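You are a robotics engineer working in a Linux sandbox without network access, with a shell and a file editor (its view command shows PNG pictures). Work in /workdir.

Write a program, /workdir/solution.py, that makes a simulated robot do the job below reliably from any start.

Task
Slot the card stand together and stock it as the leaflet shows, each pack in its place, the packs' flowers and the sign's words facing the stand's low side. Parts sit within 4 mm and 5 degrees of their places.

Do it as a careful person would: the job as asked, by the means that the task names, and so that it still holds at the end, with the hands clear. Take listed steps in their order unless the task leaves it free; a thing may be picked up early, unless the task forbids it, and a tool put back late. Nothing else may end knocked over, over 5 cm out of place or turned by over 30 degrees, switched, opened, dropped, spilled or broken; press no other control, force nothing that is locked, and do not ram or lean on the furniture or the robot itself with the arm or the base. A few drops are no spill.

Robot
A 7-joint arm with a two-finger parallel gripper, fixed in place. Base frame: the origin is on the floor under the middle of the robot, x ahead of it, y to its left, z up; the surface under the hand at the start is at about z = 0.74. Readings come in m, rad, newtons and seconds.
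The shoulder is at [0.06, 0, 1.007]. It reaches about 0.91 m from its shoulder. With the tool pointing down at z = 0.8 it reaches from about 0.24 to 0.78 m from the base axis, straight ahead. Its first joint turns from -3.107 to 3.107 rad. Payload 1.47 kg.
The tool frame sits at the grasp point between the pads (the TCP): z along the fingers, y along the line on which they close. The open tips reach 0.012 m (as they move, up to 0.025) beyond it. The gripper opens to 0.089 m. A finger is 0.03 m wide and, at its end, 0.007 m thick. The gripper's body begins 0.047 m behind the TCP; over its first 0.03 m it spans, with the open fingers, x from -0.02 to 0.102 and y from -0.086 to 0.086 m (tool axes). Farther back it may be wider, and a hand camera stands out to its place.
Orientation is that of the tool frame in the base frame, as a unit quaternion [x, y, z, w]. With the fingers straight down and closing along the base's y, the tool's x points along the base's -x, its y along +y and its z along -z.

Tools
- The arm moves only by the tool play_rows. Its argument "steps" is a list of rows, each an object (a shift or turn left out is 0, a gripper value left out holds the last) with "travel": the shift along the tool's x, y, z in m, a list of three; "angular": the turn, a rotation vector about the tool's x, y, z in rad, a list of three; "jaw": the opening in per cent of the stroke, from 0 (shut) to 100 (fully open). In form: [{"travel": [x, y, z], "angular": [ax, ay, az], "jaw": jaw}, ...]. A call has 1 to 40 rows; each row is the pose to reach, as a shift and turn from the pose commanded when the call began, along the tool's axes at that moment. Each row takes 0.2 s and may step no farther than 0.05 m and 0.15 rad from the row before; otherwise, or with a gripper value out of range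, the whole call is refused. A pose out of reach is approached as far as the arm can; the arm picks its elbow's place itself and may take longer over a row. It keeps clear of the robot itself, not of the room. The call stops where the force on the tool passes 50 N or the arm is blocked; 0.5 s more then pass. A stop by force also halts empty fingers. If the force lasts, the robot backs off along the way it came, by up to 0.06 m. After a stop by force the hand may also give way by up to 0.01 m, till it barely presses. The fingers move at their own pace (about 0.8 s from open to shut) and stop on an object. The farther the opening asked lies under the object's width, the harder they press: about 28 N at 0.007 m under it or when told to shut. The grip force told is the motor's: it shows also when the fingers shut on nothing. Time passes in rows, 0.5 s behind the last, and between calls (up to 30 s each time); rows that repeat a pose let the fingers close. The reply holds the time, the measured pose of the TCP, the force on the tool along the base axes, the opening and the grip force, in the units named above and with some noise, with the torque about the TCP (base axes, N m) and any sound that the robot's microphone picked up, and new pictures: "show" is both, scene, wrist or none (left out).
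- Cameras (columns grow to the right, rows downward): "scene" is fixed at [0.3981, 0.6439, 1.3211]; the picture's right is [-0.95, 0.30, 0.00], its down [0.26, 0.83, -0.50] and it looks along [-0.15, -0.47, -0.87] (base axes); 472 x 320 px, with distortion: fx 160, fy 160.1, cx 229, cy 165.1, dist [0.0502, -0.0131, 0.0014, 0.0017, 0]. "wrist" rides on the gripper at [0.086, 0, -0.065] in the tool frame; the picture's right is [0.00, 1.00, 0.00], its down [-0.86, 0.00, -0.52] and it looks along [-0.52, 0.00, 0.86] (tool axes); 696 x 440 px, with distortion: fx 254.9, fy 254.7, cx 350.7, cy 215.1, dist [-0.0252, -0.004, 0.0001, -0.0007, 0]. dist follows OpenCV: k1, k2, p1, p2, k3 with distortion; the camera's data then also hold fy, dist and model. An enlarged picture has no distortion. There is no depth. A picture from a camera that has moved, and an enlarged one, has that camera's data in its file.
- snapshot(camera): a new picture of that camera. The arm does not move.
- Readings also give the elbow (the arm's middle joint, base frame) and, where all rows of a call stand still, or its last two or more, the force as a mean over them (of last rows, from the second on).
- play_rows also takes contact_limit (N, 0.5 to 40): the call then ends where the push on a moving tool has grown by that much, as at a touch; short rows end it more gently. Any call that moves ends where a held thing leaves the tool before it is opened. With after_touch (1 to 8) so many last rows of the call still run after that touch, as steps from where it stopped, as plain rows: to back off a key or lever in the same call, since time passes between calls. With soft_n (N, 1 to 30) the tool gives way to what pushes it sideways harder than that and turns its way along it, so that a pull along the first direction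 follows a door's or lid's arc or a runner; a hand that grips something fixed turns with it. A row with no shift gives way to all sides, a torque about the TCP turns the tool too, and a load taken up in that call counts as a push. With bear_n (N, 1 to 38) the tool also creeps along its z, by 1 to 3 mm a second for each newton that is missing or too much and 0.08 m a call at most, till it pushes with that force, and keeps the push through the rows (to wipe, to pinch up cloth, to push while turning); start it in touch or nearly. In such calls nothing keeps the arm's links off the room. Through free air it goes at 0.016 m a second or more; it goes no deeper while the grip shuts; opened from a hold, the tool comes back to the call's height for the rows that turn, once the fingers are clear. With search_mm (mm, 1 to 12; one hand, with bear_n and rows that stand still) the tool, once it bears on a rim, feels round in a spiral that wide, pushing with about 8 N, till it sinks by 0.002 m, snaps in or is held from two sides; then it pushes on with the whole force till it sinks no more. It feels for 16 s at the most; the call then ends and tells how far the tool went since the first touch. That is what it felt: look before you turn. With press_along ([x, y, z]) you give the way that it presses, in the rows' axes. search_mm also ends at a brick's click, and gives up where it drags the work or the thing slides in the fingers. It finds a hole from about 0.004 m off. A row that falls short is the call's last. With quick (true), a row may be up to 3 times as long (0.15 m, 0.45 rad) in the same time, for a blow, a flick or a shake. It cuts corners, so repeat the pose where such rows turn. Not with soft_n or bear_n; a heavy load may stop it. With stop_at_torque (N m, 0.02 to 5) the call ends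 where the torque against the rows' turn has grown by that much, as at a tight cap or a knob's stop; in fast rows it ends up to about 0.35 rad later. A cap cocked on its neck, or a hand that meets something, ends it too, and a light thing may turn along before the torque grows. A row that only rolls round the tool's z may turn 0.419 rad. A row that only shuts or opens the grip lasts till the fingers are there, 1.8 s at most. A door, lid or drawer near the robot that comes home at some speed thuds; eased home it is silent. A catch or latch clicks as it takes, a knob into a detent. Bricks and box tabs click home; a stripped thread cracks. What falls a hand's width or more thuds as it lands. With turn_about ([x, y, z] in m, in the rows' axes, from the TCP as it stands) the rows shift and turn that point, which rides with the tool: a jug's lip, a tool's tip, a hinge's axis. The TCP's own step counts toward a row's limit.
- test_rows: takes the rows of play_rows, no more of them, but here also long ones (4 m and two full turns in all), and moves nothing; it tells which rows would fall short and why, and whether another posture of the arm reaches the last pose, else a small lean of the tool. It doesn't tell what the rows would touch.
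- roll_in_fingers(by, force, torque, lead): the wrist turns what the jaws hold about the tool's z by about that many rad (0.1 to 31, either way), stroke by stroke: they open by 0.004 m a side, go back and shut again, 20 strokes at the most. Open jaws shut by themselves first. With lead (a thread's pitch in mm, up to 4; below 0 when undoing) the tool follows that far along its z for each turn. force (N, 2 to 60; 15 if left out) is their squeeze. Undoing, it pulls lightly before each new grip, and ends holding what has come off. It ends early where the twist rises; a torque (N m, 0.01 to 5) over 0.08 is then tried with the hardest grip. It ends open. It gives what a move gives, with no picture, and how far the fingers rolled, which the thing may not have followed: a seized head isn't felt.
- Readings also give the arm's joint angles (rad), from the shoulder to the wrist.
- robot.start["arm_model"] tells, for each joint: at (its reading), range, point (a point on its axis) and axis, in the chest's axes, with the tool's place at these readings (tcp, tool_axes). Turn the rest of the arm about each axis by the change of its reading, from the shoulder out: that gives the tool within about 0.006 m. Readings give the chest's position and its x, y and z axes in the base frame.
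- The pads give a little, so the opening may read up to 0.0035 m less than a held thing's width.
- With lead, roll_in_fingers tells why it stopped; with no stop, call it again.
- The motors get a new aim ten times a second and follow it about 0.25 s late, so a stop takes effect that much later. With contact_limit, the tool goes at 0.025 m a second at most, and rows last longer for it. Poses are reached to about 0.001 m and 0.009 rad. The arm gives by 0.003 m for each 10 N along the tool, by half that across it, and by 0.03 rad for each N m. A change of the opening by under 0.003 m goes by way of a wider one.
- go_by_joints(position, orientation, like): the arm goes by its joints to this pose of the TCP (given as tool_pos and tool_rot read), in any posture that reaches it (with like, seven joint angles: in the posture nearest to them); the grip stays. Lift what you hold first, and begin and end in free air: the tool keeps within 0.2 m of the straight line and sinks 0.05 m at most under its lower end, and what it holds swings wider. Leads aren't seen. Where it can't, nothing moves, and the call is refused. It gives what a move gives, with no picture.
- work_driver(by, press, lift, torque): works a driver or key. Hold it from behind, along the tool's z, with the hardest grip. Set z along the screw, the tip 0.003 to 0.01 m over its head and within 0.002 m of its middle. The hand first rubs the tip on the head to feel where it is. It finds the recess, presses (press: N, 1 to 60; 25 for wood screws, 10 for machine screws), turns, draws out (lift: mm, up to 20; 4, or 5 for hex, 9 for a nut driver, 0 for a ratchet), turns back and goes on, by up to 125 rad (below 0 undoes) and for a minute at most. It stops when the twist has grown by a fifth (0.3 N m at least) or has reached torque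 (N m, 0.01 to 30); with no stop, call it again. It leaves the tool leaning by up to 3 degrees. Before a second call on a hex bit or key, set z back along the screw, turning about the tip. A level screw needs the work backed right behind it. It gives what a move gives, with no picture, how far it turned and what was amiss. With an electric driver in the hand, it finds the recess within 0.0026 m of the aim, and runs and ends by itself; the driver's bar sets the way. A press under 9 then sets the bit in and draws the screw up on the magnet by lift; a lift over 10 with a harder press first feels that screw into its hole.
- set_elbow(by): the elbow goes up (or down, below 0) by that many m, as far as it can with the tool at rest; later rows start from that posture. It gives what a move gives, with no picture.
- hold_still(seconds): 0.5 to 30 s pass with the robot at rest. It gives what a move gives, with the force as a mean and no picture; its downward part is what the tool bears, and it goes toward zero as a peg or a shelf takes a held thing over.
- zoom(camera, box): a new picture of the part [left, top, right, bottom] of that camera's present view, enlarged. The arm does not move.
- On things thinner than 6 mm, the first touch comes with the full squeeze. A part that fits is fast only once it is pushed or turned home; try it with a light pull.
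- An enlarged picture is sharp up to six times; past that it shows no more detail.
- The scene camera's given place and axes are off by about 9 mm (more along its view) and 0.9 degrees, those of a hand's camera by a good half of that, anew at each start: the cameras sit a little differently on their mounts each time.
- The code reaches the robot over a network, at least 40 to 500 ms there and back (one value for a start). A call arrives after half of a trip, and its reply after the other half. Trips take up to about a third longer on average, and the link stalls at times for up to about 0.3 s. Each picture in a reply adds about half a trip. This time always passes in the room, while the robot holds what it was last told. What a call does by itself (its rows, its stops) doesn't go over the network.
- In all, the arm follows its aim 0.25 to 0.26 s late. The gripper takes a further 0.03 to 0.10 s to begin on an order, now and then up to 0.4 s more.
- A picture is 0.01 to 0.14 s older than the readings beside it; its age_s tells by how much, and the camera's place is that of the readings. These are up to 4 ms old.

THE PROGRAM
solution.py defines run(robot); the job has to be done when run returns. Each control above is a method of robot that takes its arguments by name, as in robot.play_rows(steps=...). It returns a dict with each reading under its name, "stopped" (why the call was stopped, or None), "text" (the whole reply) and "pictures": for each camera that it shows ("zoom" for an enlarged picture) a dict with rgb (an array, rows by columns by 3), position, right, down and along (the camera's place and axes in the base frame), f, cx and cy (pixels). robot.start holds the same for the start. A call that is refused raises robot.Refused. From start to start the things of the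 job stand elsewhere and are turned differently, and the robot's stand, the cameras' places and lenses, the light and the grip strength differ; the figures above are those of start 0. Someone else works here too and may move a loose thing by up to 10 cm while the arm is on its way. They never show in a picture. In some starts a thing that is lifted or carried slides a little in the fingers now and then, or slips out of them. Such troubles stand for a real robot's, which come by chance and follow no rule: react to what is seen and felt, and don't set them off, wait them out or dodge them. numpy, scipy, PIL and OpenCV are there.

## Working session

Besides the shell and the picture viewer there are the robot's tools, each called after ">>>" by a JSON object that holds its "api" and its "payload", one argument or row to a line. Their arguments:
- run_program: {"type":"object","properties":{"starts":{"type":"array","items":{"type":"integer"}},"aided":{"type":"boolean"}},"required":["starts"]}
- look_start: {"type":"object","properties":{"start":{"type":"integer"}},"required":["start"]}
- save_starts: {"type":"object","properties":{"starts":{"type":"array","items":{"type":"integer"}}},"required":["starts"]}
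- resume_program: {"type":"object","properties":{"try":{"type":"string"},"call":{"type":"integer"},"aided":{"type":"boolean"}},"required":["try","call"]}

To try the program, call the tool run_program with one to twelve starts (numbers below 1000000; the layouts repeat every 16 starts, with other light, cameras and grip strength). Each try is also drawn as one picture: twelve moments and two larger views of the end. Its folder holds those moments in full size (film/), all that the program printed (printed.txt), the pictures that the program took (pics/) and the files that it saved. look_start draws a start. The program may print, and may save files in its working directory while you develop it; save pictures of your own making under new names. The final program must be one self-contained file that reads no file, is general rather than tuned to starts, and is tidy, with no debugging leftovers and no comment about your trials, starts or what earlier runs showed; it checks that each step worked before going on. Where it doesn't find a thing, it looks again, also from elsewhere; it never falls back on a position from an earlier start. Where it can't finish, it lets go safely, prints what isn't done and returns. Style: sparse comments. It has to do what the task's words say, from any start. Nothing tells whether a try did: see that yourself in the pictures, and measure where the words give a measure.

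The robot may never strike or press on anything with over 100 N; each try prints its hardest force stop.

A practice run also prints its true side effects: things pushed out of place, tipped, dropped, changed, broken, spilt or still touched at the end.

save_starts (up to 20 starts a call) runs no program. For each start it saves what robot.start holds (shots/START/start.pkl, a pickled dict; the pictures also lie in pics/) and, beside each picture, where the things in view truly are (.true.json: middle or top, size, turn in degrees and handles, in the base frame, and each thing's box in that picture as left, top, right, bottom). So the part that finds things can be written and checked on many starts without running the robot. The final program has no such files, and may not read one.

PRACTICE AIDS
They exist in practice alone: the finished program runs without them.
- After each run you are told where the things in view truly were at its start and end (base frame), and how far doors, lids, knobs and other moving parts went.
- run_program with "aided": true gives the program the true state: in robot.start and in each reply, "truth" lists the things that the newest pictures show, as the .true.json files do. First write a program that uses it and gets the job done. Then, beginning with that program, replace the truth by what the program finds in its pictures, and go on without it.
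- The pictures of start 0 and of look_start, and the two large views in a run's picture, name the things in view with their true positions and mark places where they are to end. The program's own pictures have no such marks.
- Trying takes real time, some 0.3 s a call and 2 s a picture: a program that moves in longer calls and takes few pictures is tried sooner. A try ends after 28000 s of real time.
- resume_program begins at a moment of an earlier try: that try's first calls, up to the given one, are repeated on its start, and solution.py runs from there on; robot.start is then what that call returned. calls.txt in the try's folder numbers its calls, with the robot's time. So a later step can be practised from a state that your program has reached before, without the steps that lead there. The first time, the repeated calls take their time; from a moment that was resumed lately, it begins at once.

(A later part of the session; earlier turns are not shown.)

```bash
cd /workdir && cat src/g_job.py
```

```text
# ---------------------------------------------------------------- the job

BERTHS = ((110, 20), (25, 20), (15, 12), (10, 6))  # beside and above what is passed
MOST_MOVES, MOST_REPAIRS = 14, 10


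class Job:
    def __init__(self, robot):
        self.arm = Arm(robot)
        self.kinematics = self.arm.kinematics
        self.steps = leaflet()
        self.scene = self.planner = None
        self.held = self.hold = self.held_for = self.watch = None

    # ---- moving about

    def move(self, *waypoints, **how):
        arm = self.arm
        arrived = arm.move(*waypoints, **how)
        if self.held:
            self.held.pose = arm.pose @ inverse(self.hold.tool)
            if arm.gap < max(self.hold.width / 2, self.hold.width - 4) or 'left the tool' in str(arm.reply['stopped']):
                self.held = None
                raise Setback('it slipped out of the fingers')
        return arrived

    def bulk(self, tool, gap, sag):
        """Points of the hand, of a low forearm, and of what is held as if it had slid down a little."""
        points = [apply(tool, hand_points(round(max(self.arm.gap, gap or 0)))[::9])]
        joints = self.kinematics.posture(tool) if tool[2, 2] > -0.87 else None
        if joints is not None:
            points.append(self.kinematics.forearm(joints))
        if self.held:
            points.append(apply(tool @ inverse(self.hold.tool), self.held.shape.points[::3]) - sag * Z)
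        return np.vstack(points)

    def raised(self, tool, margin):
        return shifted(tool, max(0, self.scene.top + margin - self.bulk(tool, FULL_GAP, 0)[:, 2].min()) * Z)

    def route(self, goal, gap, pull, berth, margin):
        path = self.arm.arc_to(goal, self.hold.tool[2, :3] if self.held and self.hold.grip else -Z, pull)
        lifts = np.pad([max(0, margin + self.scene.lift_needed(self.bulk(T, gap, margin), berth)) for T in path], 1)
        heights = np.max([lifts[:-2], lifts[1:-1], lifts[2:]], axis=0) + [T[2, 3] for T in path]
        heights = np.minimum(np.maximum.accumulate(heights), np.maximum.accumulate(heights[::-1])[::-1])
        return [shifted(T, (height - T[2, 3]) * Z) for T, height in zip(path, heights)]

    def approach(self, goal, gap):
        """Goes to the goal, or as near above it as is clear of everything; tells whether it could."""
        for pull, berth in product((0, 0.08, 0.16), BERTHS[bool(self.held):]):
            path = self.route(goal, gap, pull, *berth)
            if self.kinematics.reaches(*path[::2], path[-1]):
                break
        return self.move(*path, gap=gap, rest=3) or (self.swing_over(goal) and self.move(path[-1], gap=gap, rest=3))

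    def travel(self, goal, gap=None):
        if not self.approach(goal, gap):
            raise Setback('the arm did not get there')
        self.arm.raise_elbow()

    def swing_over(self, goal):
        """Goes high above the goal by the joints, which also sets the elbow right."""
        above = self.raised(self.arm.aim, 70)
        self.move(above, rest=0)
        return self.arm.pose[2, 3] > above[2, 3] - 15 and self.arm.take_posture(self.raised(goal, 70))

    # ---- looking

    def look_at(self, target, camera_side, lean, distance, points=None):
        """A list with the view from there, empty if that is out of reach."""
        arm, goal = self.arm, viewpoint(target, camera_side, lean, distance)
        if self.kinematics.solve(goal) is None:
            return []
        if not self.held and (arm.is_contorted() or apart(arm.aim, goal)[1] > 0.7):
            self.swing_over(goal)
        return [arm.picture(points)] if self.approach(goal, None if self.held else FULL_GAP) else []

    def glances(self, body, points, distance, turn=0.0):
        """Views of the body from one side after another, the most telling first."""
        eyes = [body.middle + distance * (0.62 * heading(yaw_of(self.scene.foot.pose) + turn + k * np.pi / 4) + Z)
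                for k in range(8)]
        rays = unit(np.array(eyes) - body.middle)
        sides = unit(np.cross(rays, Z))
        merits = ([self.scene.share_seen(body, eye) for eye in eyes]
                  + 0.3 * abs(rays @ body.pose[:3, :3] @ body.shape.basis[2]))
        for _ in eyes:
            facing = sides @ heading(self.kinematics.bearing(body.middle) + 0.9 * self.kinematics.swing(self.arm.aim))
            k = np.argmax(merits + 0.08 * abs(facing))
            merits[k] = -np.inf
            for view in self.look_at(eyes[k] - distance * Z, np.copysign(1, facing[k]) * sides[k], 10, distance, points):
                merits -= 0.4 * (sides @ sides[k]).clip(0)
                yield view

    def survey(self, swing=0.0):
        board, views = self.scene.board, []
        depth, length, _ = BOARD.size
        box = block_points(((-depth / 2 - 20, depth / 2 + 20), (-170, 170), (0, 110)), 9999)
        stations = np.linspace(70 - length / 2, length / 2 - 70, int(length / 160))
        for lean, row in ((34, stations), (4, stations[::-1])):
            for y in row:
                patch, side = board.pose @ pose(y * Y), heading(yaw_of(board.pose) + swing)
                looks = (self.look_at(patch[:3, 3], side, lean + ease * (19 - lean), 370, apply(patch, box))
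                         for ease in (0, 0.5, 1))
                views += next(filter(None, looks), [])
        return views

    # ---- finding the kit

    def find_foot(self):
        arm, k = self.arm, self.kinematics
        first = k.bearing(arm.pose[:3, 3])
        for distance, turn in product((520, 430, 610), (0, -0.6, 0.6, -1.2, 1.2, -1.8, 1.8)):
            side = heading(first + turn)
            target = k.shoulder * (1, 1, 0) + distance * side + (TABLE + 8) * Z
            if not arm.take_posture(viewpoint(target, side, 22, 430)):
                continue
            arm.set_gap(FULL_GAP)
            views = [arm.picture()]
            field = EdgeField(views, pose(target, (first + turn) * Z), (280, 420))
            feet = [Body(FOOT, T) for T in field.candidates(FOOT, np.eye(4), 1, 4)]
            feet += [foot.flipped(HALF_TURN) for foot in feet]
            for foot in feet:
                search(foot, views, [], (6, 6, 12, 0.01, 0.01, 0.05))
                fit(foot, views, [], (9, 9, 15, 0.02, 0.02, 0.1), reaches=(4, 3, 2, 2))
            feet = [f for f in feet if f.support > 0.8 and views[0].sees(f.corners, []).mean() > 0.5]
            if feet:
                return max(feet, key=lambda f: f.support)
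        raise Setback('the foot was not found')

    def foot_in(self, view):
        foot = Body(FOOT, self.scene.foot.pose)
        search(foot, [view], [], (10, 10, 10, 0.01, 0.01, 0.02), count=1500)
        fit(foot, [view], [], (20, 20, 20, 0.04, 0.04, 0.1), reaches=(3, 2, 1, 1, 0.7, 0.5))
        return foot

    def study_foot(self):
        """Looks at the foot from all round, which tells its pose and the lens's errors."""
        foot, views = self.scene.foot, []
        bearing = self.kinematics.bearing(foot.middle)
        overview = self.look_at(foot.middle, heading(bearing), 16, 465)
        for swing, lean, distance in ((1.5, 0, 250), (1.4, 42, 320), (-1.5, 38, 310), (-2.5, 12, 260)):
            views += self.look_at(foot.middle, heading(bearing + swing), lean, distance,
                                  apply(foot.pose, FOOT.corners * 1.3))
        fits = {view: self.foot_in(view) for view in overview + views}
        views = [view for view, body in fits.items() if body.support > SURE]
        note('foot views', [round(b.support, 2) for b in fits.values()])  #dbg
        if len(views) < 4 or not overview:
            raise Setback('the foot was not seen well enough')
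        reconcile(self.arm.lens, foot, views, [fits[view].pose for view in views])
        self.scene.orient(foot, views, FLIPS[:2])
        if min(fit(replace(foot), [view], [], (1, 1, 1, 0.003, 0.003, 0.01)) for view in views) < SURE:
            raise Setback('the views of the foot disagree')
        self.scene.board.pose = foot.pose
        self.scene.find_board(views)
        return views

    def missing(self, shape):
        return sum(s.shape is shape for s in self.steps) - sum(b.shape is shape for b in self.scene.loose)

    def find_kit(self):
        lens = self.arm.lens
        self.scene = scene = Scene(self.find_foot())
        self.planner, foot = Planner(scene, self.kinematics), scene.foot
        views = self.study_foot()
        for swing in (0, 0.9):
            views += self.survey(swing)
            views += self.look_at(foot.middle, scene.board.pose[:3, 0], 10, 300, apply(foot.pose, FOOT.corners * 1.5))
            again = self.foot_in(views[-1])
            if again.support < SURE or apart(again.pose, foot.pose)[0] > 2:
                raise Setback('the kit was moved meanwhile')
            calibrate(lens, [foot], views, [scene.level + 3], (3, 2, 2, 1.5, 1, 1, 0.7))
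            field = EdgeField(views, scene.board.pose, BOARD.size[:2] / 2 + 60)
            for shape in RACKED:
                scene.find_racked(shape, self.missing(shape), field, views)
            if not any(map(self.missing, RACKED)):
                break
        for body in scene.loose:
            scene.refit(body, views)
        floors = [scene.level + 3] + [scene.rack_top(body.shape) for body in scene.loose]
        calibrate(lens, scene.things, views, floors, (1, 0.7, 0.5))
        foot.pose = pose(foot.pose[:3, 3], yaw_of(foot.pose) * Z)
        scene.follow([scene.board] + scene.racks, views)
        for body in scene.loose:
            if body.shape in (PACK, SIGN):
                scene.orient(body, views, FLIPS[:2])
        scene.name_packs(views)
        note('lens', lens.error * [1, 1, 1, 1e3, 1e3, 1e3, 1e3], show(foot.pose), show(inverse(foot.pose) @ scene.board.pose))  #dbg
        [note(' ', b.shape.name, b.colour, round(b.support, 2), show(inverse(foot.pose) @ b.pose)) for b in scene.loose]  #dbg

    # ---- finding one part

    def inspect(self, step, enough=LIKELY):
        """Measures the step's part afresh; forgets it and says so if it is not there."""
        scene, body, expected, views = self.scene, step.part, step.part.pose, []
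        near_stand = norm((body.middle - scene.foot.middle)[:2]) < 110
        points = np.vstack([body.corners - 12, body.corners + 12] + [scene.foot.corners] * int(near_stand))
        others = [other for other in scene.bodies + [scene.board] if other is not body]
        for view in islice(self.glances(body, points, 205, 0.3 * step.misses), 4):
            views.append(view)
            if near_stand:
                scene.follow(scene.stand, views)
            body.pose = expected
            scene.measure(body, scene.unexplained(views, others, step.colour), 3)
            note('  seen', round(body.support, 2), show(inverse(step.seat_on(scene.foot)) @ body.pose))  #dbg
            if body.support > 0.8 and step.is_seated(scene.foot):
                break
            if len(views) >= 3 - (body.pose[2, 2] > 0.999) and not 0.45 < body.support < 0.85:
                break
        if body.support < (0.55 if step.is_seated(scene.foot) else enough):
            scene.loose.remove(body)
            body.pose = expected
            return False
        if body.shape in (PACK, SIGN) or not step.is_seated(scene.foot):
            scene.orient(body, views, FLIPS)
        scene.settle(body)
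        scene.name_packs(views)
        return True

    def views_around(self, place, turn):
        marker = Body(PACK, pose((*place[:2], self.scene.level - 20)))
        box = apply(marker.pose, block_points(((-150, 150), (-150, 150), (20, 120)), 9999))
        return list(self.glances(marker, box, 330, turn))

    def rounds_of_views(self, step):
        places = step.part and step.part.middle, step.last_rest, self.scene.foot.middle
        for place, turn in zip(places, (0, 1.2, -1.2)):
            if place is not None:
                yield self.views_around(place, turn + 0.3 * step.misses)
            yield self.survey(turn + 0.1 * step.misses)

    def search_for(self, step):
        scene, lost = self.scene, step.part
        for views in filter(None, self.rounds_of_views(step)):
            scene.follow([scene.board] + scene.racks + scene.loose, views)
            scene.follow(scene.stand, views)
            for strays in scene.find_strays(step.shape, step.colour, views):
                for step.part in strays[:2]:
                    scene.loose.append(step.part)
                    lenient = step.misses > 5 and scene.off_mat(step.part.corners).min() < 0
                    if self.inspect(step, LIKELY if lenient else SURE) and step.part.colour == step.colour:
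                        return
        step.part = lost
        step.misses += 6
        raise Setback('it was not found')

    # ---- handling one part

    def look_again(self, body, hold):
        arm, scene = self.arm, self.scene
        above = shifted(body.pose @ hold.tool, (body.shape.size[2] - hold.grip.tip[2] + 55) * Z)
        options = [T for T in (above @ pose(-50 * Y), above @ pose(50 * Y)) if self.planner.reaches(T, easily=True)]
        self.travel(max(options, key=lambda T: scene.share_seen(body, (T @ CAMERA)[:3, 3]), default=above),
                    hold.opening)
        before = body.pose
        fit(body, [arm.picture(body.corners, 15)], scene.bodies, (1, 1, 0.2, 0.003, 0.003, 0.02))
        note('  look', round(body.support, 2), show(inverse(before) @ body.pose))  #dbg
        if body.support < LIKELY:
            body.pose = before
            raise Setback('it is not where it was')

    def close_up(self):
        return self.arm.picture(apply(self.held.pose, np.array([self.hold.grip.watched])), 0)

    def pick(self, step, hold):
        arm, scene, body, grasp = self.arm, self.scene, step.part, hold.on(step.part)
        clear = shifted(grasp, 45 * way_out(grasp))
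        self.travel(clear, hold.opening)
        body.support = 0.0
        for goal in (clear, grasp):
            arrived = self.move(goal, pace=4.9, limit=5, rest=1) or apart(arm.pose, goal)[0] < 2.5
            if not arrived:
                break
        if arrived:
            arm.set_gap(0)
        note('  gap', round(arm.gap, 1), hold.width, arm.reply['force'], show(inverse(grasp) @ arm.pose))  #dbg
        widest = hold.width + 2.5 if hold.entry is None else hold.opening - 2
        if not (arrived and hold.width - 3.6 < arm.gap < widest):
            arm.set_gap(hold.opening)
            self.move(shifted(arm.aim, 45 * way_out(grasp)), pace=5, rest=0)
            raise Setback('the fingers did not close on it as planned')
        slid = inverse(grasp) @ arm.pose
        hold.tool = hold.tool @ pose(slid[:3, 3] * (1, 0, 1), turn_of(slid) * Y)
        self.held, self.hold, self.held_for = body, hold, step
        scene.loose.remove(body)
        if hold.grip:
            view = self.close_up()
            seen = Body(body.shape, view.tool @ inverse(hold.tool))
            fit(seen, [view], scene.bodies, (1, 1, 1, 0.003, 0.003, 0.01), pivot=np.array(hold.grip.watched))
            self.watch = Watch(seen, view, scene.bodies, hold.grip.axis)
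        if not self.move(shifted(arm.aim, 22 * way_out(grasp)), pace=5, rest=0):
            raise Setback('it did not come free')

    def align(self, step, views):
        """Measures the stand and how the part sits in the fingers."""
        scene, body, hold, axis = self.scene, self.held, self.hold, self.hold.grip.axis
        seated = apply(step.seat_on(scene.foot), step.shape.corners)
        views.append(self.arm.picture(np.vstack([body.corners, seated, scene.foot.corners])))
        body.pose = views[-1].tool @ inverse(hold.tool)
        fit(body, views[-1:], scene.bodies, np.r_[0.3 + 0.2 * axis, 0.01 - 0.005 * axis],
            pivot=np.array(hold.grip.tip, float))
        note('  held', round(body.support, 2), show(hold.tool @ inverse(views[-1].tool) @ body.pose))  #dbg
        hold.tool = inverse(body.pose) @ views[-1].tool
        if not scene.follow(scene.stand, views, [body]):
            raise Setback('the stand is not where it was')

    def lower(self, tool_at, bottom, mouth, limit, pace=2.0):
        """Lowers the part, circling at the mouth and wherever it sticks; tells how far down it got."""
        def height():
            return (self.arm.pose - tool_at(0))[2, 3]

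        radius = 0.9
        while True:
            top, path = height(), []
            z = top + 1
            while z > bottom:
                share = (mouth + 1.5 - z) / 4
                circling = 0 < share < 1
                z = max(bottom, z - (0.3 if circling else pace))
                path.append(shifted(tool_at(z), radius * share * heading(4.3 * z)) if circling else tool_at(z))
            if self.move(*path, pace=5, limit=limit, rest=1) or not max(bottom, 0) + 1.2 < height() < top - 1.2:
                note('  down', round(height(), 1), bottom, self.arm.reply['force'], str(self.arm.reply['stopped'])[:4])  #dbg
                return height()
            note('  stuck', round(height(), 1))  #dbg
            mouth, radius = height(), 1.6

    def insert(self, step):
        foot, views, misses = self.scene.foot, [], 0
        halts = [h for h in (step.way[0][2], step.halt, step.drop or -3) if h]

        def tool_at(height):
            return step.pose_at(foot, height) @ self.hold.tool

        self.travel(tool_at(halts[0]))
        while halts:
            trusted = misses == 1 or (step.misses % 3 == 2 and not misses)  # the close-up may mislead
            if not trusted and self.watch.has_slid(self.close_up(), self.scene.bodies):
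                raise Setback('it has slid in the fingers')
            self.align(step, views)
            limit, pace = (5, 4) if halts[0] == step.way[0][2] else (8, 2)
            short = self.lower(tool_at, halts[0], step.mouth, limit, pace) - max(halts[0], 0)
            if short < (6 if misses == 2 and len(halts) == 1 else 2.2):
                halts.pop(0)
                continue
            misses += 1
            if misses == 3:
                raise Setback('it does not go in')
            views.clear()
            self.move(shifted(self.arm.aim, 5 * Z), pace=2)
        self.release(step.seat_on(foot), self.hold.grip.slack)

    def release(self, at, *slacks):
        body, hold = self.held, self.hold
        body.pose, body.support, self.held = at, 0.0, None
        self.scene.loose.append(body)
        for slack in slacks:
            self.arm.set_gap(hold.width + slack)
        self.move(shifted(self.arm.aim, 36 * way_out(self.arm.aim)), pace=6, rest=0)

    def measure_in_hand(self):
        """Only a part that is wide between the pads shows the camera enough of itself."""
        body, hold = self.held, self.hold
        if hold.width > 8:
            view, axis = self.arm.picture(body.corners, 30), abs(hold.tool[:3, 1])
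            seen, pads = Body(body.shape, view.tool @ inverse(hold.tool)), apply(hold.tool, 18 * Z)
            spread = np.r_[7 - 6.6 * axis, 0.005 + 0.12 * axis]
            search(seen, [view], self.scene.bodies, spread, pivot=pads, count=3000)
            fit(seen, [view], self.scene.bodies, spread, pivot=pads)
            note('  in hand', round(seen.support, 2), show(hold.tool @ inverse(view.tool) @ seen.pose))  #dbg
            if seen.support > SURE:
                hold.tool = inverse(seen.pose) @ view.tool

    def set_down(self, step):
        spots = (self.planner.spot_for(step, self.hold, rank) for rank in range(len(RESTS[step.shape])))
        spot = next((T for T in spots if T is not None), None)
        if spot is None:
            raise Setback('there is no room to set it down')
        note('  spot', show(inverse(self.scene.foot.pose) @ spot))  #dbg
        self.planner.bad_spots.append(spot)
        self.travel(spot @ self.hold.tool)
        self.measure_in_hand()

        def tool_at(height):
            return shifted(spot, height * Z) @ self.hold.tool

        self.move(tool_at((self.arm.aim - tool_at(0))[2, 3]), rest=0)
        if apply(spot, step.shape.corners)[:, 2].min() > self.scene.level:
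            self.lower(tool_at, -3, np.inf, 6)
        else:
            self.move(tool_at(-3), pace=2.5, limit=6 if self.hold.width < 8 else 3, rest=1)
        note('  set', show(inverse(spot) @ self.held.pose), self.arm.reply['force'])  #dbg
        if apart(spot, self.held.pose)[0] > 40:
            raise Setback('something is in the way')
        self.release(self.planner.bad_spots.pop(), 3.2, self.hold.opening - self.hold.width)

    def make_room(self, stray):
        """Sets a loose part aside that stands close to the stray one; tells whether there was one."""
        near = [body for body in self.scene.loose if body is not stray and crowds(body, stray)]
        for body in sorted(near, key=lambda b: norm(b.points - stray.middle).min()):
            own = next(s for s in self.open_steps() if (s.shape, s.colour) == (body.shape, body.colour))
            errand = replace(own, part=body, makes_way_for=stray, misses=0)
            hold = self.inspect(errand) and self.planner.turning_hold(errand)
            if hold:
                note('  aside', body.shape.name, hold.width)  #dbg
                self.pick(errand, hold)
                self.set_down(errand)
                return True
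        return False

    # ---- the steps

    def advance(self, step):
        """Takes the step's part one move nearer to its seat, or tells that it is there."""
        scene = self.scene
        if step.part is None:
            step.part = min((b for b in scene.loose if (b.shape, b.colour) == (step.shape, step.colour)),
                            key=lambda b: norm(b.middle - self.kinematics.shoulder), default=None)
        known = step.part in scene.loose and step.part.support > SURE
        if not known and not (step.part in scene.loose and self.inspect(step)):
            self.search_for(step)
        body, step.last_rest = step.part, step.part.middle
        if step.is_seated(scene.foot):
            body.pose = step.seat_on(scene.foot)
            scene.loose.remove(body)
            scene.placed.append(body)
            return True
        fitting = self.planner.fitting_hold(step)
        body.pose, hold = fitting or (body.pose, self.planner.turning_hold(step))
        if hold is None:
            body.support = 0.0
            if self.make_room(body):
                return False
            step.misses += 2
            raise Setback('the hand cannot get hold of it')
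        hold.entry is None or note('  scoop', show(inverse(hold.tool) @ hold.entry))  #dbg
        note('  hold', bool(fitting), hold.width, hold.opening, show(hold.tool), 'lean', round(np.degrees(angle_between(hold.on(body)[:3, 2], -Z))))  #dbg
        if fitting and known:
            self.look_again(body, hold)
        self.pick(step, hold)
        (self.insert if fitting else self.set_down)(step)
        return False

    def find_stand(self, turn):
        scene, held, views = self.scene, [self.held] if self.held else [], []
        if scene.follow(scene.stand, [self.arm.picture(scene.foot.corners, 15)], held):
            return
        self.move(self.raised(self.arm.aim, 40))
        for y in (0, -200, 200):
            views += self.look_at(apply(scene.board.pose, y * Y), heading(yaw_of(scene.board.pose) + turn), 16, 450)
            if not y and scene.follow(scene.stand, views, held):
                return
        if not scene.relocate(views, held):
            raise Setback('the stand was not found')

    def recover(self, step):
        lift = self.scene.lift_needed(self.bulk(self.arm.aim, None, 20), 25)
        self.move(shifted(self.arm.aim, max(lift, 0) * Z), pace=6)
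        self.find_stand(0.5 * np.sin(step.misses - 1))
        if self.held:
            self.set_down(self.held_for)

    def complete(self, step):
        upset = False
        note(step.name, self.arm.reply['clock'], 'call', self.arm.robot.calls)  #dbg
        for moves in range(MOST_MOVES):
            if moves + step.misses > MOST_MOVES:
                break
            try:
                if upset:
                    self.recover(step)
                upset = False
                if self.advance(step):
                    return
            except Setback as setback:
                print(f'{step.name}: {setback}')
                step.misses, upset = step.misses + 1, True
        raise Setback(f'the {step.name} could not be put in its place')

    def set_up(self):
        for _ in range(3):
            try:
                return self.find_kit()
            except Setback as setback:
                print(f'finding the kit: {setback}')
        raise Setback('the kit was not found')

    def review(self):
        """Looks at the whole stand; parts that are out of their seats count as loose again."""
        scene = self.scene
        whole = Body(PACK, scene.foot.pose @ pose(40 * Z))
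        views = list(islice(self.glances(whole, np.vstack([b.corners for b in scene.stand]), 250), 4))
        if not scene.follow(scene.stand, views):
            scene.relocate(views)
        for step in self.steps:
            body = step.part
            if body in scene.placed and sum(view.sees(body.points, scene.bodies).mean() for view in views) > 0.4:
                seated = body.corners
                scene.measure(body, views, 1.5)
                note('review', body.shape.name, round(body.support, 2), show(inverse(step.seat_on(scene.foot)) @ body.pose), scene.print_agrees(body, views) if body.shape in (PACK, SIGN) else '')  #dbg
                moved = norm(body.corners - seated).max() > 3.5 and not step.is_seated(scene.foot)
                if body.support < 0.45 or (moved and body.support > 0.8):
                    body.support = 0.0
                    scene.placed.remove(body)
                    scene.loose.append(body)
                else:
                    body.pose = step.seat_on(scene.foot)

    def open_steps(self):
        return [step for step in self.steps if not self.scene or step.part not in self.scene.placed]

    def work(self):
        self.set_up()
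        for _ in range(len(self.steps) + MOST_REPAIRS):
            step = self.open_steps()[0]
            self.complete(step)
            if step.misses or not self.open_steps():
                self.review()
            if not self.open_steps():
                return

    def leave(self):
        """Lowers what is still held until it rests, lets go and takes the hand clear."""
        if self.held:
            self.arm.move(shifted(self.arm.aim, -300 * Z), pace=4, limit=4)
            self.release(self.held.pose, 8)
        if self.scene:
            self.arm.move(self.raised(self.arm.aim, 80))


def run(robot):
    job = Job(robot)
    try:
        job.work()
    except (Setback, robot.Refused) as trouble:
        print(f'Stopped: {trouble}.')
    job.leave()
    undone = ', '.join(step.name for step in job.open_steps())
    print(f'Not done: {undone}.' if undone else 'The stand is built and stocked.')
```

```bash
cd /workdir && cat src/f_grasp.py src/c_arm.py
```

```text
# ---------------------------------------------------------------- where to hold and where to set down

STEEPEST = np.radians(62)
SKEWS = np.radians((0, 15, -15, 30, -30, 40, -40))
TIPPED = [np.array([i * 0.77, 0, j * 0.64]) for i in (1, -1) for j in (1, -1)]
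RESTS = {SIDE: [Z, -X], SHELF: [Z, -Z, *TIPPED], DIVIDER: [Z, X, -X, Y, -Y], PACK: [Z, Y, -Y, -X, X],
         TALL_PANEL: [Z, Y, -Y, -Z], LOW_PANEL: [Z, Y, -Y, X, -X], SIGN: [Z, Y, -Y, X, -X]}


@dataclass(eq=False)
class Hold:
    """The tool's pose in a part's axes, the width between the pads, and how wide they come and go.

    Fingers that come at an edge askew, from the pose `entry`, turn the part as they lift it.
    """
    tool: np.ndarray
    width: float
    opening: float
    grip: Grip = None
    entry: np.ndarray = None

    def on(self, body):
        return body.pose @ (self.tool if self.entry is None else self.entry)


def crowds(body, other):
    return norm(body.points - other.middle).min() < other.shape.radius + 45


def way_out(tool):
    """The steepest way along which the open fingers leave a thing."""
    return unit(Z - tool[:3, 1] * tool[2, 1])


@lru_cache(maxsize=None)
def pinches(shape):
    """Places where the pads can close on a part, from its faces or its edges: (point, axis, width)."""
    found, ring = [], np.insert(shape.loops[0], 2, np.mean(shape.span), axis=1) @ shape.basis
    depths = np.arange(0.5, FULL_GAP - 8, 0.25)
    for a, b in zip(ring, np.roll(ring, -1, 0)):
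        inward = np.cross(Z, unit(b - a) @ shape.basis.T) @ shape.basis
        count = int(norm(b - a) / 14 + 0.6)
        for point in a + np.outer(np.arange(count) + 0.5, b - a) / max(count, 1):
            across = depths[shape.distance(point + np.outer(depths, inward)) > 0].min(initial=np.inf)
            found.append((point + min(6, across / 2) * inward, shape.basis[2], np.ptp(shape.span)))
            if across < FULL_GAP and inward.sum() > 0:
                found.append((point + across / 2 * inward, inward, across))
    return found


class Planner:
    def __init__(self, scene, kinematics):
        self.scene, self.kinematics, self.bad_spots = scene, kinematics, []

    def reaches(self, *poses, easily=False):
        """Whether the arm can take these poses with the forearm clear of everything."""
        k = self.kinematics
        postures = (k.solve(T) if easily else k.posture(T) for T in poses)
        return all(joints is not None and self.scene.lift_needed(k.forearm(joints), 10) < 0 for joints in postures)

    def has_room(self, body, tool, hold, margin):
        """Whether the hand can come to this pose, shut on the body, open and leave."""
        opened = apply(tool, hand_points(hold.opening))
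        sweep = [apply(tool, hand_points(hold.width))] + [opened + d * way_out(tool) for d in (0, 12, 28, 50)]
        return all(self.scene.clearance(points, body, margin) >= margin for points in sweep)

    def fitting_hold(self, step):
        """The pose of the part's model and a hold with which it can go straight to its seat, or None."""
        scene, shape, usual = self.scene, step.shape, GRIPS[step.shape]
        width, seat = shape.size @ usual.axis, step.pose_at(scene.foot, step.drop)
        poses = sorted((b.pose for b in step.part.twins if b.pose[2, 2] > 0.6), key=lambda T: apart(T, seat)[1])
        for (easily, margin, slack), T, grip, lean, rise in product(
                ((True, 1.4, 14), (False, 1.2, 8), (False, 0.5, 4)),
                poses, (usual, usual.mirrored()), usual.leans, (0, 2, 3.5, 5)):
            hold = Hold(shifted(grip.tool(lean, width), rise * Z), width, width + slack, grip)
            grasp, seated = T @ hold.tool, seat @ hold.tool
            if (angle_between(grasp[:3, 2], -Z) < STEEPEST
                    and scene.clearance(apply(seated, hand_points(width + grip.slack)), step.part) > grip.slack / 6
                    and self.has_room(step.part, grasp, hold, margin)
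                    and self.reaches(grasp, shifted(grasp, (shape.size[2] + 15) * Z), seated, easily=easily)):
                return T, hold
        return None

    def lowered(self, body, point, axis, width, direction, skew):
        """The deepest hold at this pinch that has room, with its pad area, or None."""
        square = frame(point, np.cross(axis, direction), axis, direction)
        askew = square @ pose(turn=skew * X)
        tool = body.pose @ askew
        up, pad = way_out(tool), (PAD + tip_reach(width) * Z) @ tool[:3, :3].T
        leading = pad[pad @ up < (pad @ up).min() + 2].mean(0)
        tool = shifted(tool, -leading + ((leading - pad) @ up).max() * up)
        hand = apply(tool, hand_points(width))
        lowest = hand[:, 2].min() - self.scene.ground(hand, body)[hand[:, 2].argmin()] - 1.3
        for sink, slack in product(np.unique(np.minimum((14, 8, 4, 1), lowest / up[2]))[::-1], (12, 6)):
            entry = inverse(body.pose) @ shifted(tool, -sink * up)
            hold = Hold(square @ inverse(askew) @ entry, width, min(width + slack + round(18 * abs(skew)), FULL_GAP),
                        entry=entry if skew else None)
            pads = [apply(hold.tool, PAD + (0, y * (width / 2 - 0.6), tip_reach(width))) for y in (1, -1)]
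            area = (np.maximum(*map(body.shape.distance, pads)) < 0).sum()
            if (area >= (120 if skew else 14) and body.shape.distance(apply(entry, hand_points(hold.opening))).min() > 2
                    and self.has_room(body, hold.on(body), hold, 1.2)):
                return hold, area
        return None

    def can_lift(self, body, hold, easily=False):
        grasp = hold.on(body)
        return self.reaches(grasp, shifted(grasp, (body.corners[:, 2].max() + 90 - grasp[2, 3]) * Z), easily=easily)

    def holds_for(self, body, up, tries=500):
        """Holds on a stray part with which it can be set down with that axis up, with their costs."""
        options, shape, now_up = [], body.shape, body.pose[2, :3]
        for (point, axis, width), angle in product(pinches(shape), np.radians(np.arange(0, 360, 15))):
            first = unit(np.cross(axis, np.roll(axis, 1)))
            direction = first * np.cos(angle) + np.cross(axis, first) * np.sin(angle)
            at_thin_edge = width == np.ptp(shape.span) <= 6 and shape.distance(point - 7 * direction) > 0
            for skew in SKEWS if at_thin_edge else SKEWS[:1]:
                leans = (angle_between(direction * np.cos(skew) - axis * np.sin(skew), -now_up),
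                         angle_between(direction, -unit(up)))
                if max(leans) < STEEPEST:
                    cost = norm(point - shape.centroid) / 60 + np.square(leans).sum() + 2 * abs(skew)
                    options += [(cost, point, side * axis, width, direction, side * skew) for side in (1, -1)]
        for cost, *pinch in sorted(options, key=lambda option: option[0])[:tries]:
            found = self.lowered(body, *pinch)
            if found and self.can_lift(body, found[0]):
                yield cost - 0.5 * np.log(min(found[1], 300)) - 0.5 * self.can_lift(body, found[0], True), found[0]

    def spots(self, body, up):
        """Poses that rest the body on free mat with that axis up, roomy and near ones first."""
        scene, shape, cell = self.scene, body.shape, 2
        size = BOARD.size[:2]
        corner = scene.board.pose @ pose((*BOARD.low[:2], 0))
        free = np.zeros((size[::-1] / cell).astype(int), np.uint8)
        free[8:-8, 12:-1] = 1
        for other in scene.bodies:
            if other is not body:
                outline = apply(inverse(corner), other.corners)[:, :2] / cell
                cv2.fillConvexPoly(free, cv2.convexHull(outline.astype(np.int32)), 0)
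        room = cv2.distanceTransform(free, cv2.DIST_L2, 5) * cell
        places, ranked = np.argwhere(room[::7, ::7] > 12)[:, ::-1] * 7 * cell, []
        for yaw in np.arange(8) * np.pi / 4:
            rest = pose(turn=yaw * Z) @ turning(unit(up), Z) @ pose(-shape.middle)
            height = scene.level + MAT_TOP - corner[2, 3] - apply(rest, shape.corners)[:, 2].min()
            cells = ((places[:, None] + apply(rest, shape.points[::4])[:, :2]) / cell).astype(int)
            cells = cells.clip(0, np.array(room.shape[::-1]) - 1)
            turn = apart(corner @ rest, body.pose)[1]
            for place, least in zip(places, room[cells[..., 1], cells[..., 0]].min(1)):
                if least > 10:
                    T = corner @ shifted(rest, (*place, height))
                    way = norm(apply(T, shape.middle)[:2] - body.middle[:2])
                    ranked.append((0.06 * way + 4 * turn - min(least, 36), T))
        return [T for _, T in sorted(ranked, key=lambda entry: entry[0])]

    def slots(self, body, up):
        """Poses that stand a thin part in a free slot of the panels' rack with that axis up."""
        if np.ptp(body.shape.span) > 4 or up[0]:
            return []
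        rest = turning(up, Z) @ pose(-body.shape.middle)
        rest = shifted(rest, (RACKED[LOW_PANEL][0] - apply(rest, body.shape.corners)[:, 2].min()) * Z)
        stood = [Body(body.shape, self.scene.board.pose @ pose((x, y, 0)) @ flip @ rest)
                 for x, y, flip in product(COMB_SLOTS, [np.mean(COMBS)] if up[2] else COMBS, FLIPS[:2])]
        others = [other for other in self.scene.things if other is not body]
        return sorted((b.pose for b in stood if all(gap_between(b, other) > 5 for other in others)),
                      key=lambda T: np.dot(apart(T, body.pose), (1, 100)))

    def leads_on(self, step, T, handier):
        """Whether the part could go from this pose to its seat or to one of the handier rests."""
        body, before = step.part, step.part.pose
        body.pose = T
        found = self.fitting_hold(step) or any(any(self.holds_for(body, up, 40)) for up in handier)
        body.pose = before
        return bool(found)

    def spot_for(self, step, hold, rank):
        """A pose in which the part, so held, can be set down in its rest of that rank, or None."""
        body, tried, (*handier, up) = step.part, list(self.bad_spots), RESTS[step.shape][:rank + 1]
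        if angle_between(hold.tool[:3, 2], -unit(up)) > STEEPEST:
            return None
        for T in self.slots(body, up) + self.spots(body, up):
            if (len(tried) < 60 and all(np.dot(apart(T, other), (1, 100)) > 35 for other in tried)
                    and not (step.makes_way_for and crowds(replace(body, pose=T), step.makes_way_for))):
                tried.append(T)
                if (self.has_room(body, shifted(T, (8 if body.shape is SHELF else 3) * Z) @ hold.tool, hold, 3)
                        and self.reaches(T @ hold.tool, shifted(T, 80 * Z) @ hold.tool, easily=True)
                        and self.leads_on(step, T, handier)):
                    return T
        return None

    def turning_hold(self, step):
        """A hold with which a stray part can be set down so that it is handier, or None."""
        for rank, up in enumerate(RESTS[step.shape]):
            ranked = sorted(islice(self.holds_for(step.part, up), 30), key=lambda entry: entry[0])
            first = step.misses % max(len(ranked), 1)
            for _, hold in (ranked[first:] + ranked[:first])[:6]:
                if self.spot_for(step, hold, rank) is not None:
                    return hold
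        return None


# ---------------------------------------------------------------- the arm

class Setback(Exception):
    """A step did not work out."""


class Kinematics:
    def __init__(self, start):
        model, chest = start['arm_model'], np.array(start['chest position'])
        self.rest = np.array(model['at'])
        self.axes = unit(np.array(model['axis']))
        self.points = (np.array(model['point']) + chest) * 1000
        self.tool = frame((np.array(model['tcp']) + chest) * 1000, *model['tool_axes'])
        self.low, self.high = np.array(model['range']).T + [[0.04], [-0.04]]
        self.low[1] = -0.9  # keeps the elbow off the robot's body
        self.shoulder = self.points[0]

    def bearing(self, point):
        return np.arctan2(*(point - self.shoulder)[1::-1])

    def swing(self, T):
        """How far the camera's side is turned from pointing away from the robot."""
        return wrap(np.arctan2(T[1, 0] + T[0, 1], T[0, 0] - T[1, 1]) - self.bearing(T[:3, 3]))

    def _forward(self, joints):
        T, axes, points = np.eye(4), [], []
        for axis, point, angle in zip(self.axes, self.points, joints - self.rest):
            axes.append(T[:3, :3] @ axis)
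            points.append(apply(T, point))
            link = pose(turn=axis * angle)
            link[:3, 3] = point - link[:3, :3] @ point
            T = T @ link
        return T @ self.tool, np.array(axes), np.array(points)

    def forearm(self, joints):
        """Points under the forearm, from the wrist to the elbow."""
        elbow, wrist = self._forward(joints)[2][[3, 5]]
        dome = np.array([-Z] + [0.87 * heading(k * np.pi / 4) - 0.5 * Z for k in range(8)])
        return np.vstack([wrist + s * (elbow - wrist) + (75 + 50 * s) * dome for s in np.linspace(0, 1, 8)])

    def solve(self, T, bent_back=False):
        """Joint angles with the elbow up that reach the pose, or None."""
        joints = np.array([self.bearing(T[:3, 3]), 0.3, 0, 1.8, 0, 1.0, -self.swing(T)])
        ease, low = np.array([1, 1, 0.3, 1, 1, 1, 1]), self.low.copy()
        if bent_back:
            joints[5] = -0.6
        else:
            low[5] = 0.3
        for _ in range(70):
            reached, axes, points = self._forward(joints)
            error = np.r_[(T - reached)[:3, 3] / 300, turn_of(T @ inverse(reached))]
            if norm(error) < 1e-3:
                return joints
            slopes = np.vstack([np.cross(axes, reached[:3, 3] - points).T / 300, axes.T]) * ease
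            step = ease * (slopes.T @ np.linalg.solve(slopes @ slopes.T + 2e-3 * np.eye(6), error))
            joints = np.clip(joints + step / max(1, 2 * norm(step)), low, self.high)
        return None

    def posture(self, T):
        joints = self.solve(T)
        return self.solve(T, bent_back=True) if joints is None else joints

    def reaches(self, *poses):
        return all(self.posture(T) is not None for T in poses)


class Arm:
    def __init__(self, robot):
        self.robot, self.reply = robot, robot.start
        self.kinematics = Kinematics(robot.start)
        self.lens = Lens()
        self.camera = robot.start['pictures']['wrist']
        self.biases = []
        self._view_of(self.camera)
        self.aim, self.doubt = self.pose, 1.0

    def _read_pose(self):
        return pose(np.array(self.reply['tool_pos']) * 1000,
                    Rotation.from_quat(self.reply['tool_rot']).as_rotvec())

    @property
    def pose(self):
        """The tool's pose, reckoned like the places of the hand camera."""
        read, bias = self._read_pose(), np.mean(self.biases[-12:], axis=0)
        T = pose(turn=bias[3:]) @ read
        T[:3, 3] = read[:3, 3] + bias[:3]
        return T

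    @property
    def gap(self):
        return self.reply['finger_gap'] * 1000

    def _view_of(self, picture):
        view, read = View(picture, self.gap, self.lens), self._read_pose()
        self.biases.append(np.r_[(view.tool - read)[:3, 3], turn_of(view.tool @ inverse(read))])
        return view

    def picture(self, points=None, margin=8.0):
        """An enlarged picture that takes in as many of the points as the camera does."""
        size = np.array(self.camera['rgb'].shape[1::-1])
        low, high = np.zeros(2), size
        if points is not None:
            q = apply(inverse(self.pose @ CAMERA @ self.lens.pose), points)
            depth = np.maximum(q[:, 2:], 30)
            pixels = (self.camera['cx'], self.camera['cy']) + self.camera['f'] * q[:, :2] / depth
            rim = margin * self.camera['f'] / depth
            low, high = (pixels - rim).min(0).clip(0, size), (pixels + rim).max(0).clip(0, size)
            half = np.maximum(high - low, size / 6) / 2
            middle = ((low + high) / 2).clip(half, size - half)
            low, high = middle - half, middle + half
        reply = self.robot.zoom(camera='wrist', box=[int(v) for v in (*low, *high)])
        return self._view_of(reply['pictures']['zoom'])

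    def _note_aim(self, aim, drift, scatter):
        """Keeps track of the commanded pose, round which the tool's true place scatters."""
        distance, angle = apart(aim, self.pose)
        self.doubt += drift ** 2
        gain = self.doubt / (self.doubt + scatter ** 2) if distance < 8 else 1.0
        self.doubt = gain * scatter ** 2
        self.aim = between(aim, self.pose, 0.6 if angle < 0.004 else 1.0)
        self.aim[:3, 3] = between(aim, self.pose, gain)[:3, 3]

    def move(self, *waypoints, pace=40.0, gap=None, limit=None, rest=2):
        """Passes through the poses at so many mm a row; tells whether it got to the end."""
        path = [self.aim]
        for goal in waypoints:
            count = int(max(np.divide(apart(path[-1], goal), (pace, 0.13)))) + 1
            path += [between(path[-1], goal, k / count) for k in range(1, count + 1)]
        length = apart(path[0], path[-1])[0]
        path += path[-1:] * rest
        jaw = {} if gap is None else {'jaw': float(np.clip(100 * gap / FULL_GAP, 0, 100))}
        options = {} if limit is None else {'contact_limit': limit}
        while len(path) > 1:
            back, rows = inverse(path[0]), []
            for T in path[1:41]:
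                rows.append({'travel': ((back @ T)[:3, 3] / 1000).tolist(),
                             'angular': turn_of(back @ T).tolist(), **jaw})
                if norm(rows[-1]['angular']) > 2.9:
                    break
            self.reply = self.robot.play_rows(steps=rows, **options)
            if self.reply['stopped'] or np.dot(apart(self.pose, path[len(rows)]), (1, 100)) > 12:
                passed = [between(a, b, k / 8) for a, b in zip(path, path[1:]) for k in range(9)]
                self._note_aim(min(passed, key=lambda T: np.dot(apart(T, self.pose), (1, 100))), 1, 0.5)
                return False
            path = path[len(rows):]
        if waypoints:
            self._note_aim(path[0], 0.08 + 0.002 * length, 0.45 + 0.04 * min(pace, length))
        return True

    def set_gap(self, gap):
        self.move(gap=gap, rest=2)

    def is_contorted(self):
        joints = self.kinematics.solve(self.aim)
        return joints is None or (abs(joints - self.reply['joint angles']) > [0.7] * 4 + [1.3] * 3).any()

    def raise_elbow(self):
        if abs(self.reply['joint angles'][2]) > 0.6:
            self.reply = self.robot.set_elbow(by=0.3)
            note('  elbow', self.reply['joint angles'], self.reply['stopped'], show(inverse(self.aim) @ self.pose))  #dbg

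    def take_posture(self, goal):
        joints = self.kinematics.posture(goal)
        if joints is None:
            return False
        try:
            self.reply = self.robot.go_by_joints(
                position=(goal[:3, 3] / 1000).tolist(), like=joints.tolist(),
                orientation=Rotation.from_matrix(goal[:3, :3]).as_quat().tolist())
        except self.robot.Refused:
            return False
        self._note_aim(goal, 2, 2)
        return not self.reply['stopped']

    def arc_to(self, end, up, pull):
        """Poses round the robot that keep the wrist in its range and this tool axis near upright."""
        k, begin = self.kinematics, self.aim
        tilts = [Rotation.align_vectors(T[:3, :3] @ up, Z)[0].as_rotvec() for T in (begin, end)]
        upright, last_upright = (pose(turn=-tilt) @ T for tilt, T in zip(tilts, (begin, end)))
        wrist = self.reply['joint angles'][6]
        round_base = wrap(k.bearing(end[:3, 3]) - k.bearing(begin[:3, 3]))
        spin = round_base + k.swing(end) + wrist - wrap(k.swing(begin) + wrist)
        spin += wrap(yaw_of(last_upright @ inverse(upright)) - spin)
        first = begin[:3, 3] - k.shoulder
        last = apply(pose(turn=-round_base * Z), end[:3, 3] - k.shoulder)
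        count = int(max(apart(begin, end)[0] / 36, abs(spin) / 0.24)) + 1
        poses = []
        for s in np.linspace(0, 1, count + 1):
            T = pose(turn=(1 - s) * tilts[0] + s * tilts[1]) @ pose(turn=s * spin * Z) @ upright
            drawn_in = 1 - pull * np.sin(np.pi * s) * (X + Y)
            T[:3, 3] = k.shoulder + apply(pose(turn=s * round_base * Z), first + s * (last - first)) * drawn_in
            poses.append(T)
        return poses
```

```bash
cd /workdir && cat dev/ed.py dev/tail_debug.py dev/plan_test.py && cat dev/load.py
```

```text
import re
class F:
    def __init__(s,n):
        import glob
        s.p=glob.glob('/workdir/src/%s*.py'%n)[0]; s.t=open(s.p).read()
    def r(s,a,b):
        assert s.t.count(a)==1,(s.t.count(a),a); s.t=s.t.replace(a,b); s.w(); return s
    def between(s,a,b,new):
        i=s.t.index(a); j=s.t.index(b,i+1) if b else len(s.t); s.t=s.t[:i]+new+s.t[j:]; s.w(); return s
    def w(s): open(s.p,'w').write(s.t)


# ---- development harness
import builtins, pickle, time, traceback, base64, zlib
np.set_printoptions(precision=2, suppress=True, linewidth=200, legacy='1.25')
_log, _jobs, _states, RESUME, UNTIL, DROPS, _arm, _skipped = [], [], [], None, None, None, [], []
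_SH = {s.name: s for s in (FOOT, SIDE, SHELF, TALL_PANEL, LOW_PANEL, DIVIDER, PACK, SIGN)}
def show(T): return '%s %s' % (T[:3, 3], np.degrees(turn_of(T)))
def note(*a): builtins.print(*a, file=_log[0], flush=True)
def print(*a): note('!!', *a, 'call', _jobs[0].arm.robot.calls, 'pic', len(_states)); DROPS and 'slipped' in str(a) or builtins.print(*a)
def _pack(b):
    s = b.shape
    return (s.name, b.pose.copy(), b.colour, b.support)
def _unpack(b): return Body(_SH[b[0]], b[1].copy(), b[2], b[3])
def _state(j):
    s, a = j.scene, j.arm
    d = dict(call=a.robot.calls, gap=a.gap, lens=a.lens.error.copy(), truth=a.robot.truth, biases=list(a.biases[-12:]), step=(j.open_steps() + [j.steps[-1]])[0].name,
             held=j.held and _pack(j.held), in_hand=j.held and inverse(j.hold.tool), kin=dict(a.kinematics.__dict__), cam={k: a.camera[k] for k in ('f', 'cx', 'cy')})
    if s:
        d.update(foot=_pack(s.foot), board=s.board.pose, back=s.back_edge, **{k: [_pack(b) for b in getattr(s, k)] for k in ('loose', 'placed')},
                 parts=[t.part and (s.things.index(t.part) if t.part in s.things else _pack(t.part)) for t in j.steps])
    return d
def _scene(d):
    s = Scene(_unpack(d['foot'])); s.board.pose = d['board']; s.back_edge = d['back']; s.racks = [Body(r, d['board']) for r in RACKS]
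    for k in ('loose', 'placed'): setattr(s, k, [_unpack(b) for b in d[k]])
    return s
def _steps(d, s):
    steps = leaflet()
    for t, p in zip(steps, d['parts']): t.part = p and (s.things[p] if isinstance(p, int) else _unpack(p))
    return steps
_run, _init, _picture, _complete, _set_up = run, Job.__init__, Arm.picture, Job.complete, Job.set_up
def _job_init(self, robot):
    _jobs.append(self)
    if not RESUME: return _init(self, robot)
    d = pickle.loads(zlib.decompress(base64.b64decode(RESUME)))
    a = self.arm = Arm.__new__(Arm); a.robot, a.reply, a.lens, a.biases = robot, robot.start, Lens(), d['biases']
    a.lens.correct(d['lens']); a.camera = dict(d['cam'], rgb=np.zeros((440, 696, 3)))
    a.kinematics = self.kinematics = Kinematics.__new__(Kinematics); a.kinematics.__dict__ = d['kin']
    a.reply = robot.hold_still(seconds=0.5); a.aim = a.pose
    self.scene = _scene(d); self.planner = Planner(self.scene, a.kinematics); self.steps = _steps(d, self.scene)
    self.held = self.hold = self.held_for = self.watch = None
    Job.set_up = lambda self: None
def _new_picture(self, *a, **k):
    v = _picture(self, *a, **k); j = _jobs[0]
    _states.append(dict(_state(j), who=[f.name for f in traceback.extract_stack()[-5:-1]]))
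    if j.held and self.robot.truth and _states[-1]['who'][-1] in ('close_up', 'measure_in_hand'):
        T = v.tool @ inverse(j.hold.tool); m = apply(T, j.held.shape.middle)
        t = min(self.robot.truth, key=lambda t: norm(np.array(t['centre']) * 1000 - m))
        off = (np.array(t['centre']) * 1000 - m + np.mean(self.biases, 0)[:3]) @ T[:3, :3]
        if 2 < norm(off) < 30: note('    TRUE SLIP', t['name'], off, t.get('tilt'))
    return v
def _new_complete(self, step):
    if step.name == UNTIL: raise Setback('until')
    try: _complete(self, step)
    except Setback as e:
        if not DROPS or step.shape in (SIDE, SHELF) or self.held: raise
        print('SKIPPED', step.name); _skipped.append(step.name)
    pickle.dump(_states, open('states.pkl', 'wb'))
_insert, _open = Job.insert, Job.open_steps
def _new_insert(self, step):
    r = self.arm.robot.random
    if DROPS and not step.misses and r.random() < DROPS.get(step.shape.name, 0): _arm[:] = [r.random(), self.hold.width]
    try: _insert(self, step)
    finally: _arm.clear()
Job.insert, Job.open_steps = _new_insert, lambda self: [s for s in _open(self) if s.name not in _skipped]
Job.__init__, Arm.picture, Job.complete = _job_init, _new_picture, _new_complete
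class _Spy:
    def __init__(s, r): s.r, s.calls, s.truth, s.start, s.Refused, s.f = r, 0, None, r.start, r.Refused, open('replies.txt', 'w'); s.random = np.random.default_rng(int(r.start['pictures']['wrist']['rgb'].sum()) if 'wrist' in r.start.get('pictures', ()) else 0)
    def __getattr__(s, n):
        def call(**k):
            if _arm and n == 'play_rows' and len(k['steps']) > 5:
                i = int(_arm[0] * (len(k['steps']) - 3)); rows = k['steps'][:i + 2]
                for row in rows[i:]: row['jaw'] = (_arm[1] + 5) / 0.889
                note('INJECT', i, len(k['steps'])); _arm.clear(); call(steps=rows)
                return dict(call(steps=[{'jaw': 0}]), stopped='left the tool')
            s.calls += 1
            try: r = getattr(s.r, n)(**k)
            except s.Refused as e:
                builtins.print(s.calls, n, 'REFUSED', e, file=s.f, flush=True); note('REFUSED', n, e); raise
            s.truth = r.get('truth')
            builtins.print(s.calls, n, [f.name for f in traceback.extract_stack()[-5:-1] if f.name != 'move'], len(k.get('steps', ())), {q: r.get(q) for q in ('clock', 'tool_pos', 'force', 'finger_gap', 'grip_force', 'joint angles', 'stopped')},
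                           [l for l in r['text'].split('\n') if 'sound' in l.lower() or 'hear' in l.lower() or 'short' in l.lower()], file=s.f, flush=True)
            return r
        return call
def run(robot):
    _log.append(open('log.txt', 'w')); t = time.time()
    try: _run(_Spy(robot))
    except Exception:
        note(traceback.format_exc()); builtins.print(traceback.format_exc()[-400:])
    builtins.print('real', round(time.time() - t), 'cpu', round(time.process_time()))
    pickle.dump(_states, open('states.pkl', 'wb'))
exec(open('/workdir/dev/lay.py').read())
rnd=np.random.default_rng(0)
for n in map(int,sys.argv[1:]):
    k,sc,pl=kit(n); out=[]; t=time.time()
    for st in leaflet():
        assign(st,sc,k); r=pl.fitting_hold(st)
        out.append('NONE' if r is None else '%d%s/%d'%(round(np.degrees(angle_between(r[1].tool[:3,2],-Z))),'m'*(r[1].grip is not GRIPS[st.shape]),r[1].opening-r[1].width+.1))
        if r:
            st.part.pose=st.pose_at(sc.foot,60); r[1].tool=r[1].tool@pose(1.6*Z); sc.loose.remove(st.part)
            T=pl.spot_for(st,r[1],0); out[-1]+='NOSPOT' if T is None else '(%d,%d)'%tuple((inverse(sc.foot.pose)@T)[:2,3].round()); sc.loose.append(st.part)
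        place(st,sc)
    print(n,*out,round(time.time()-t,1))
import pickle,time,sys,numpy as np
np.set_printoptions(precision=2,suppress=True,linewidth=170)
import glob
for f in sorted(glob.glob('/workdir/src/[a-z]_*.py')):
    exec(open(f).read())
exec(open('/workdir/dev/tail_debug.py').read()); print=note=builtins.print; Job.__init__=_init; Arm.picture=_picture
def draw(view,bodies,others=None,floor=-1e9,scale=1):
    im=cv2.resize(view.rgb.astype(np.uint8),None,fx=scale,fy=scale,interpolation=cv2.INTER_CUBIC)
    for b in bodies:
        s=Sighting(b,view,others or bodies,floor)
        for p in view.project(apply(b.pose,s.points)):
            cv2.circle(im,tuple(np.rint(((p+.5)*scale-.5)*16).astype(int)),12,(255,0,0),-1,cv2.LINE_AA,4)
    return im
def save(name,ims,cols):
    h=max(i.shape[0] for i in ims);w=max(i.shape[1] for i in ims)
    out=np.zeros((h*((len(ims)+cols-1)//cols),w*cols,3),np.uint8)
    for k,i in enumerate(ims): out[k//cols*h:k//cols*h+i.shape[0],k%cols*w:k%cols*w+i.shape[1]]=i
    cv2.imwrite(name,out[...,::-1])
def show(T): return '%s %s'%(T[:3,3],np.degrees(turn_of(T)))
import json,os
SH={s.name:s for s in (FOOT,SIDE,SHELF,TALL_PANEL,LOW_PANEL,DIVIDER,PACK,SIGN)}
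unpack=_unpack; scene_of=_scene
def load_run(run):
    d=glob.glob('/workdir/runs/'+run)[0]; S=pickle.load(open(d+'/states.pkl','rb'))
    files=sorted(glob.glob(d+'/pics/*zoom.png'),key=lambda f:int(os.path.basename(f).split('_')[0]))
    files=files[len(files)-len(S):]
    for s,f in zip(S,files):
        s['file']=f
        if 'board' not in s: s['board']=S[18]['foot'][1]; s['back']=s['board']@pose(161*X)
    return S
def view_of(s,lens=None):
    p=json.load(open(s['file'][:-3]+'json')); p['rgb']=cv2.imread(s['file'])[...,::-1]
    if lens is None: lens=Lens(); lens.correct(s['lens'])
    return View(p,s['gap'],lens)
KL=np.array([1,1,1,1e3,1e3,1e3,1e3])
```

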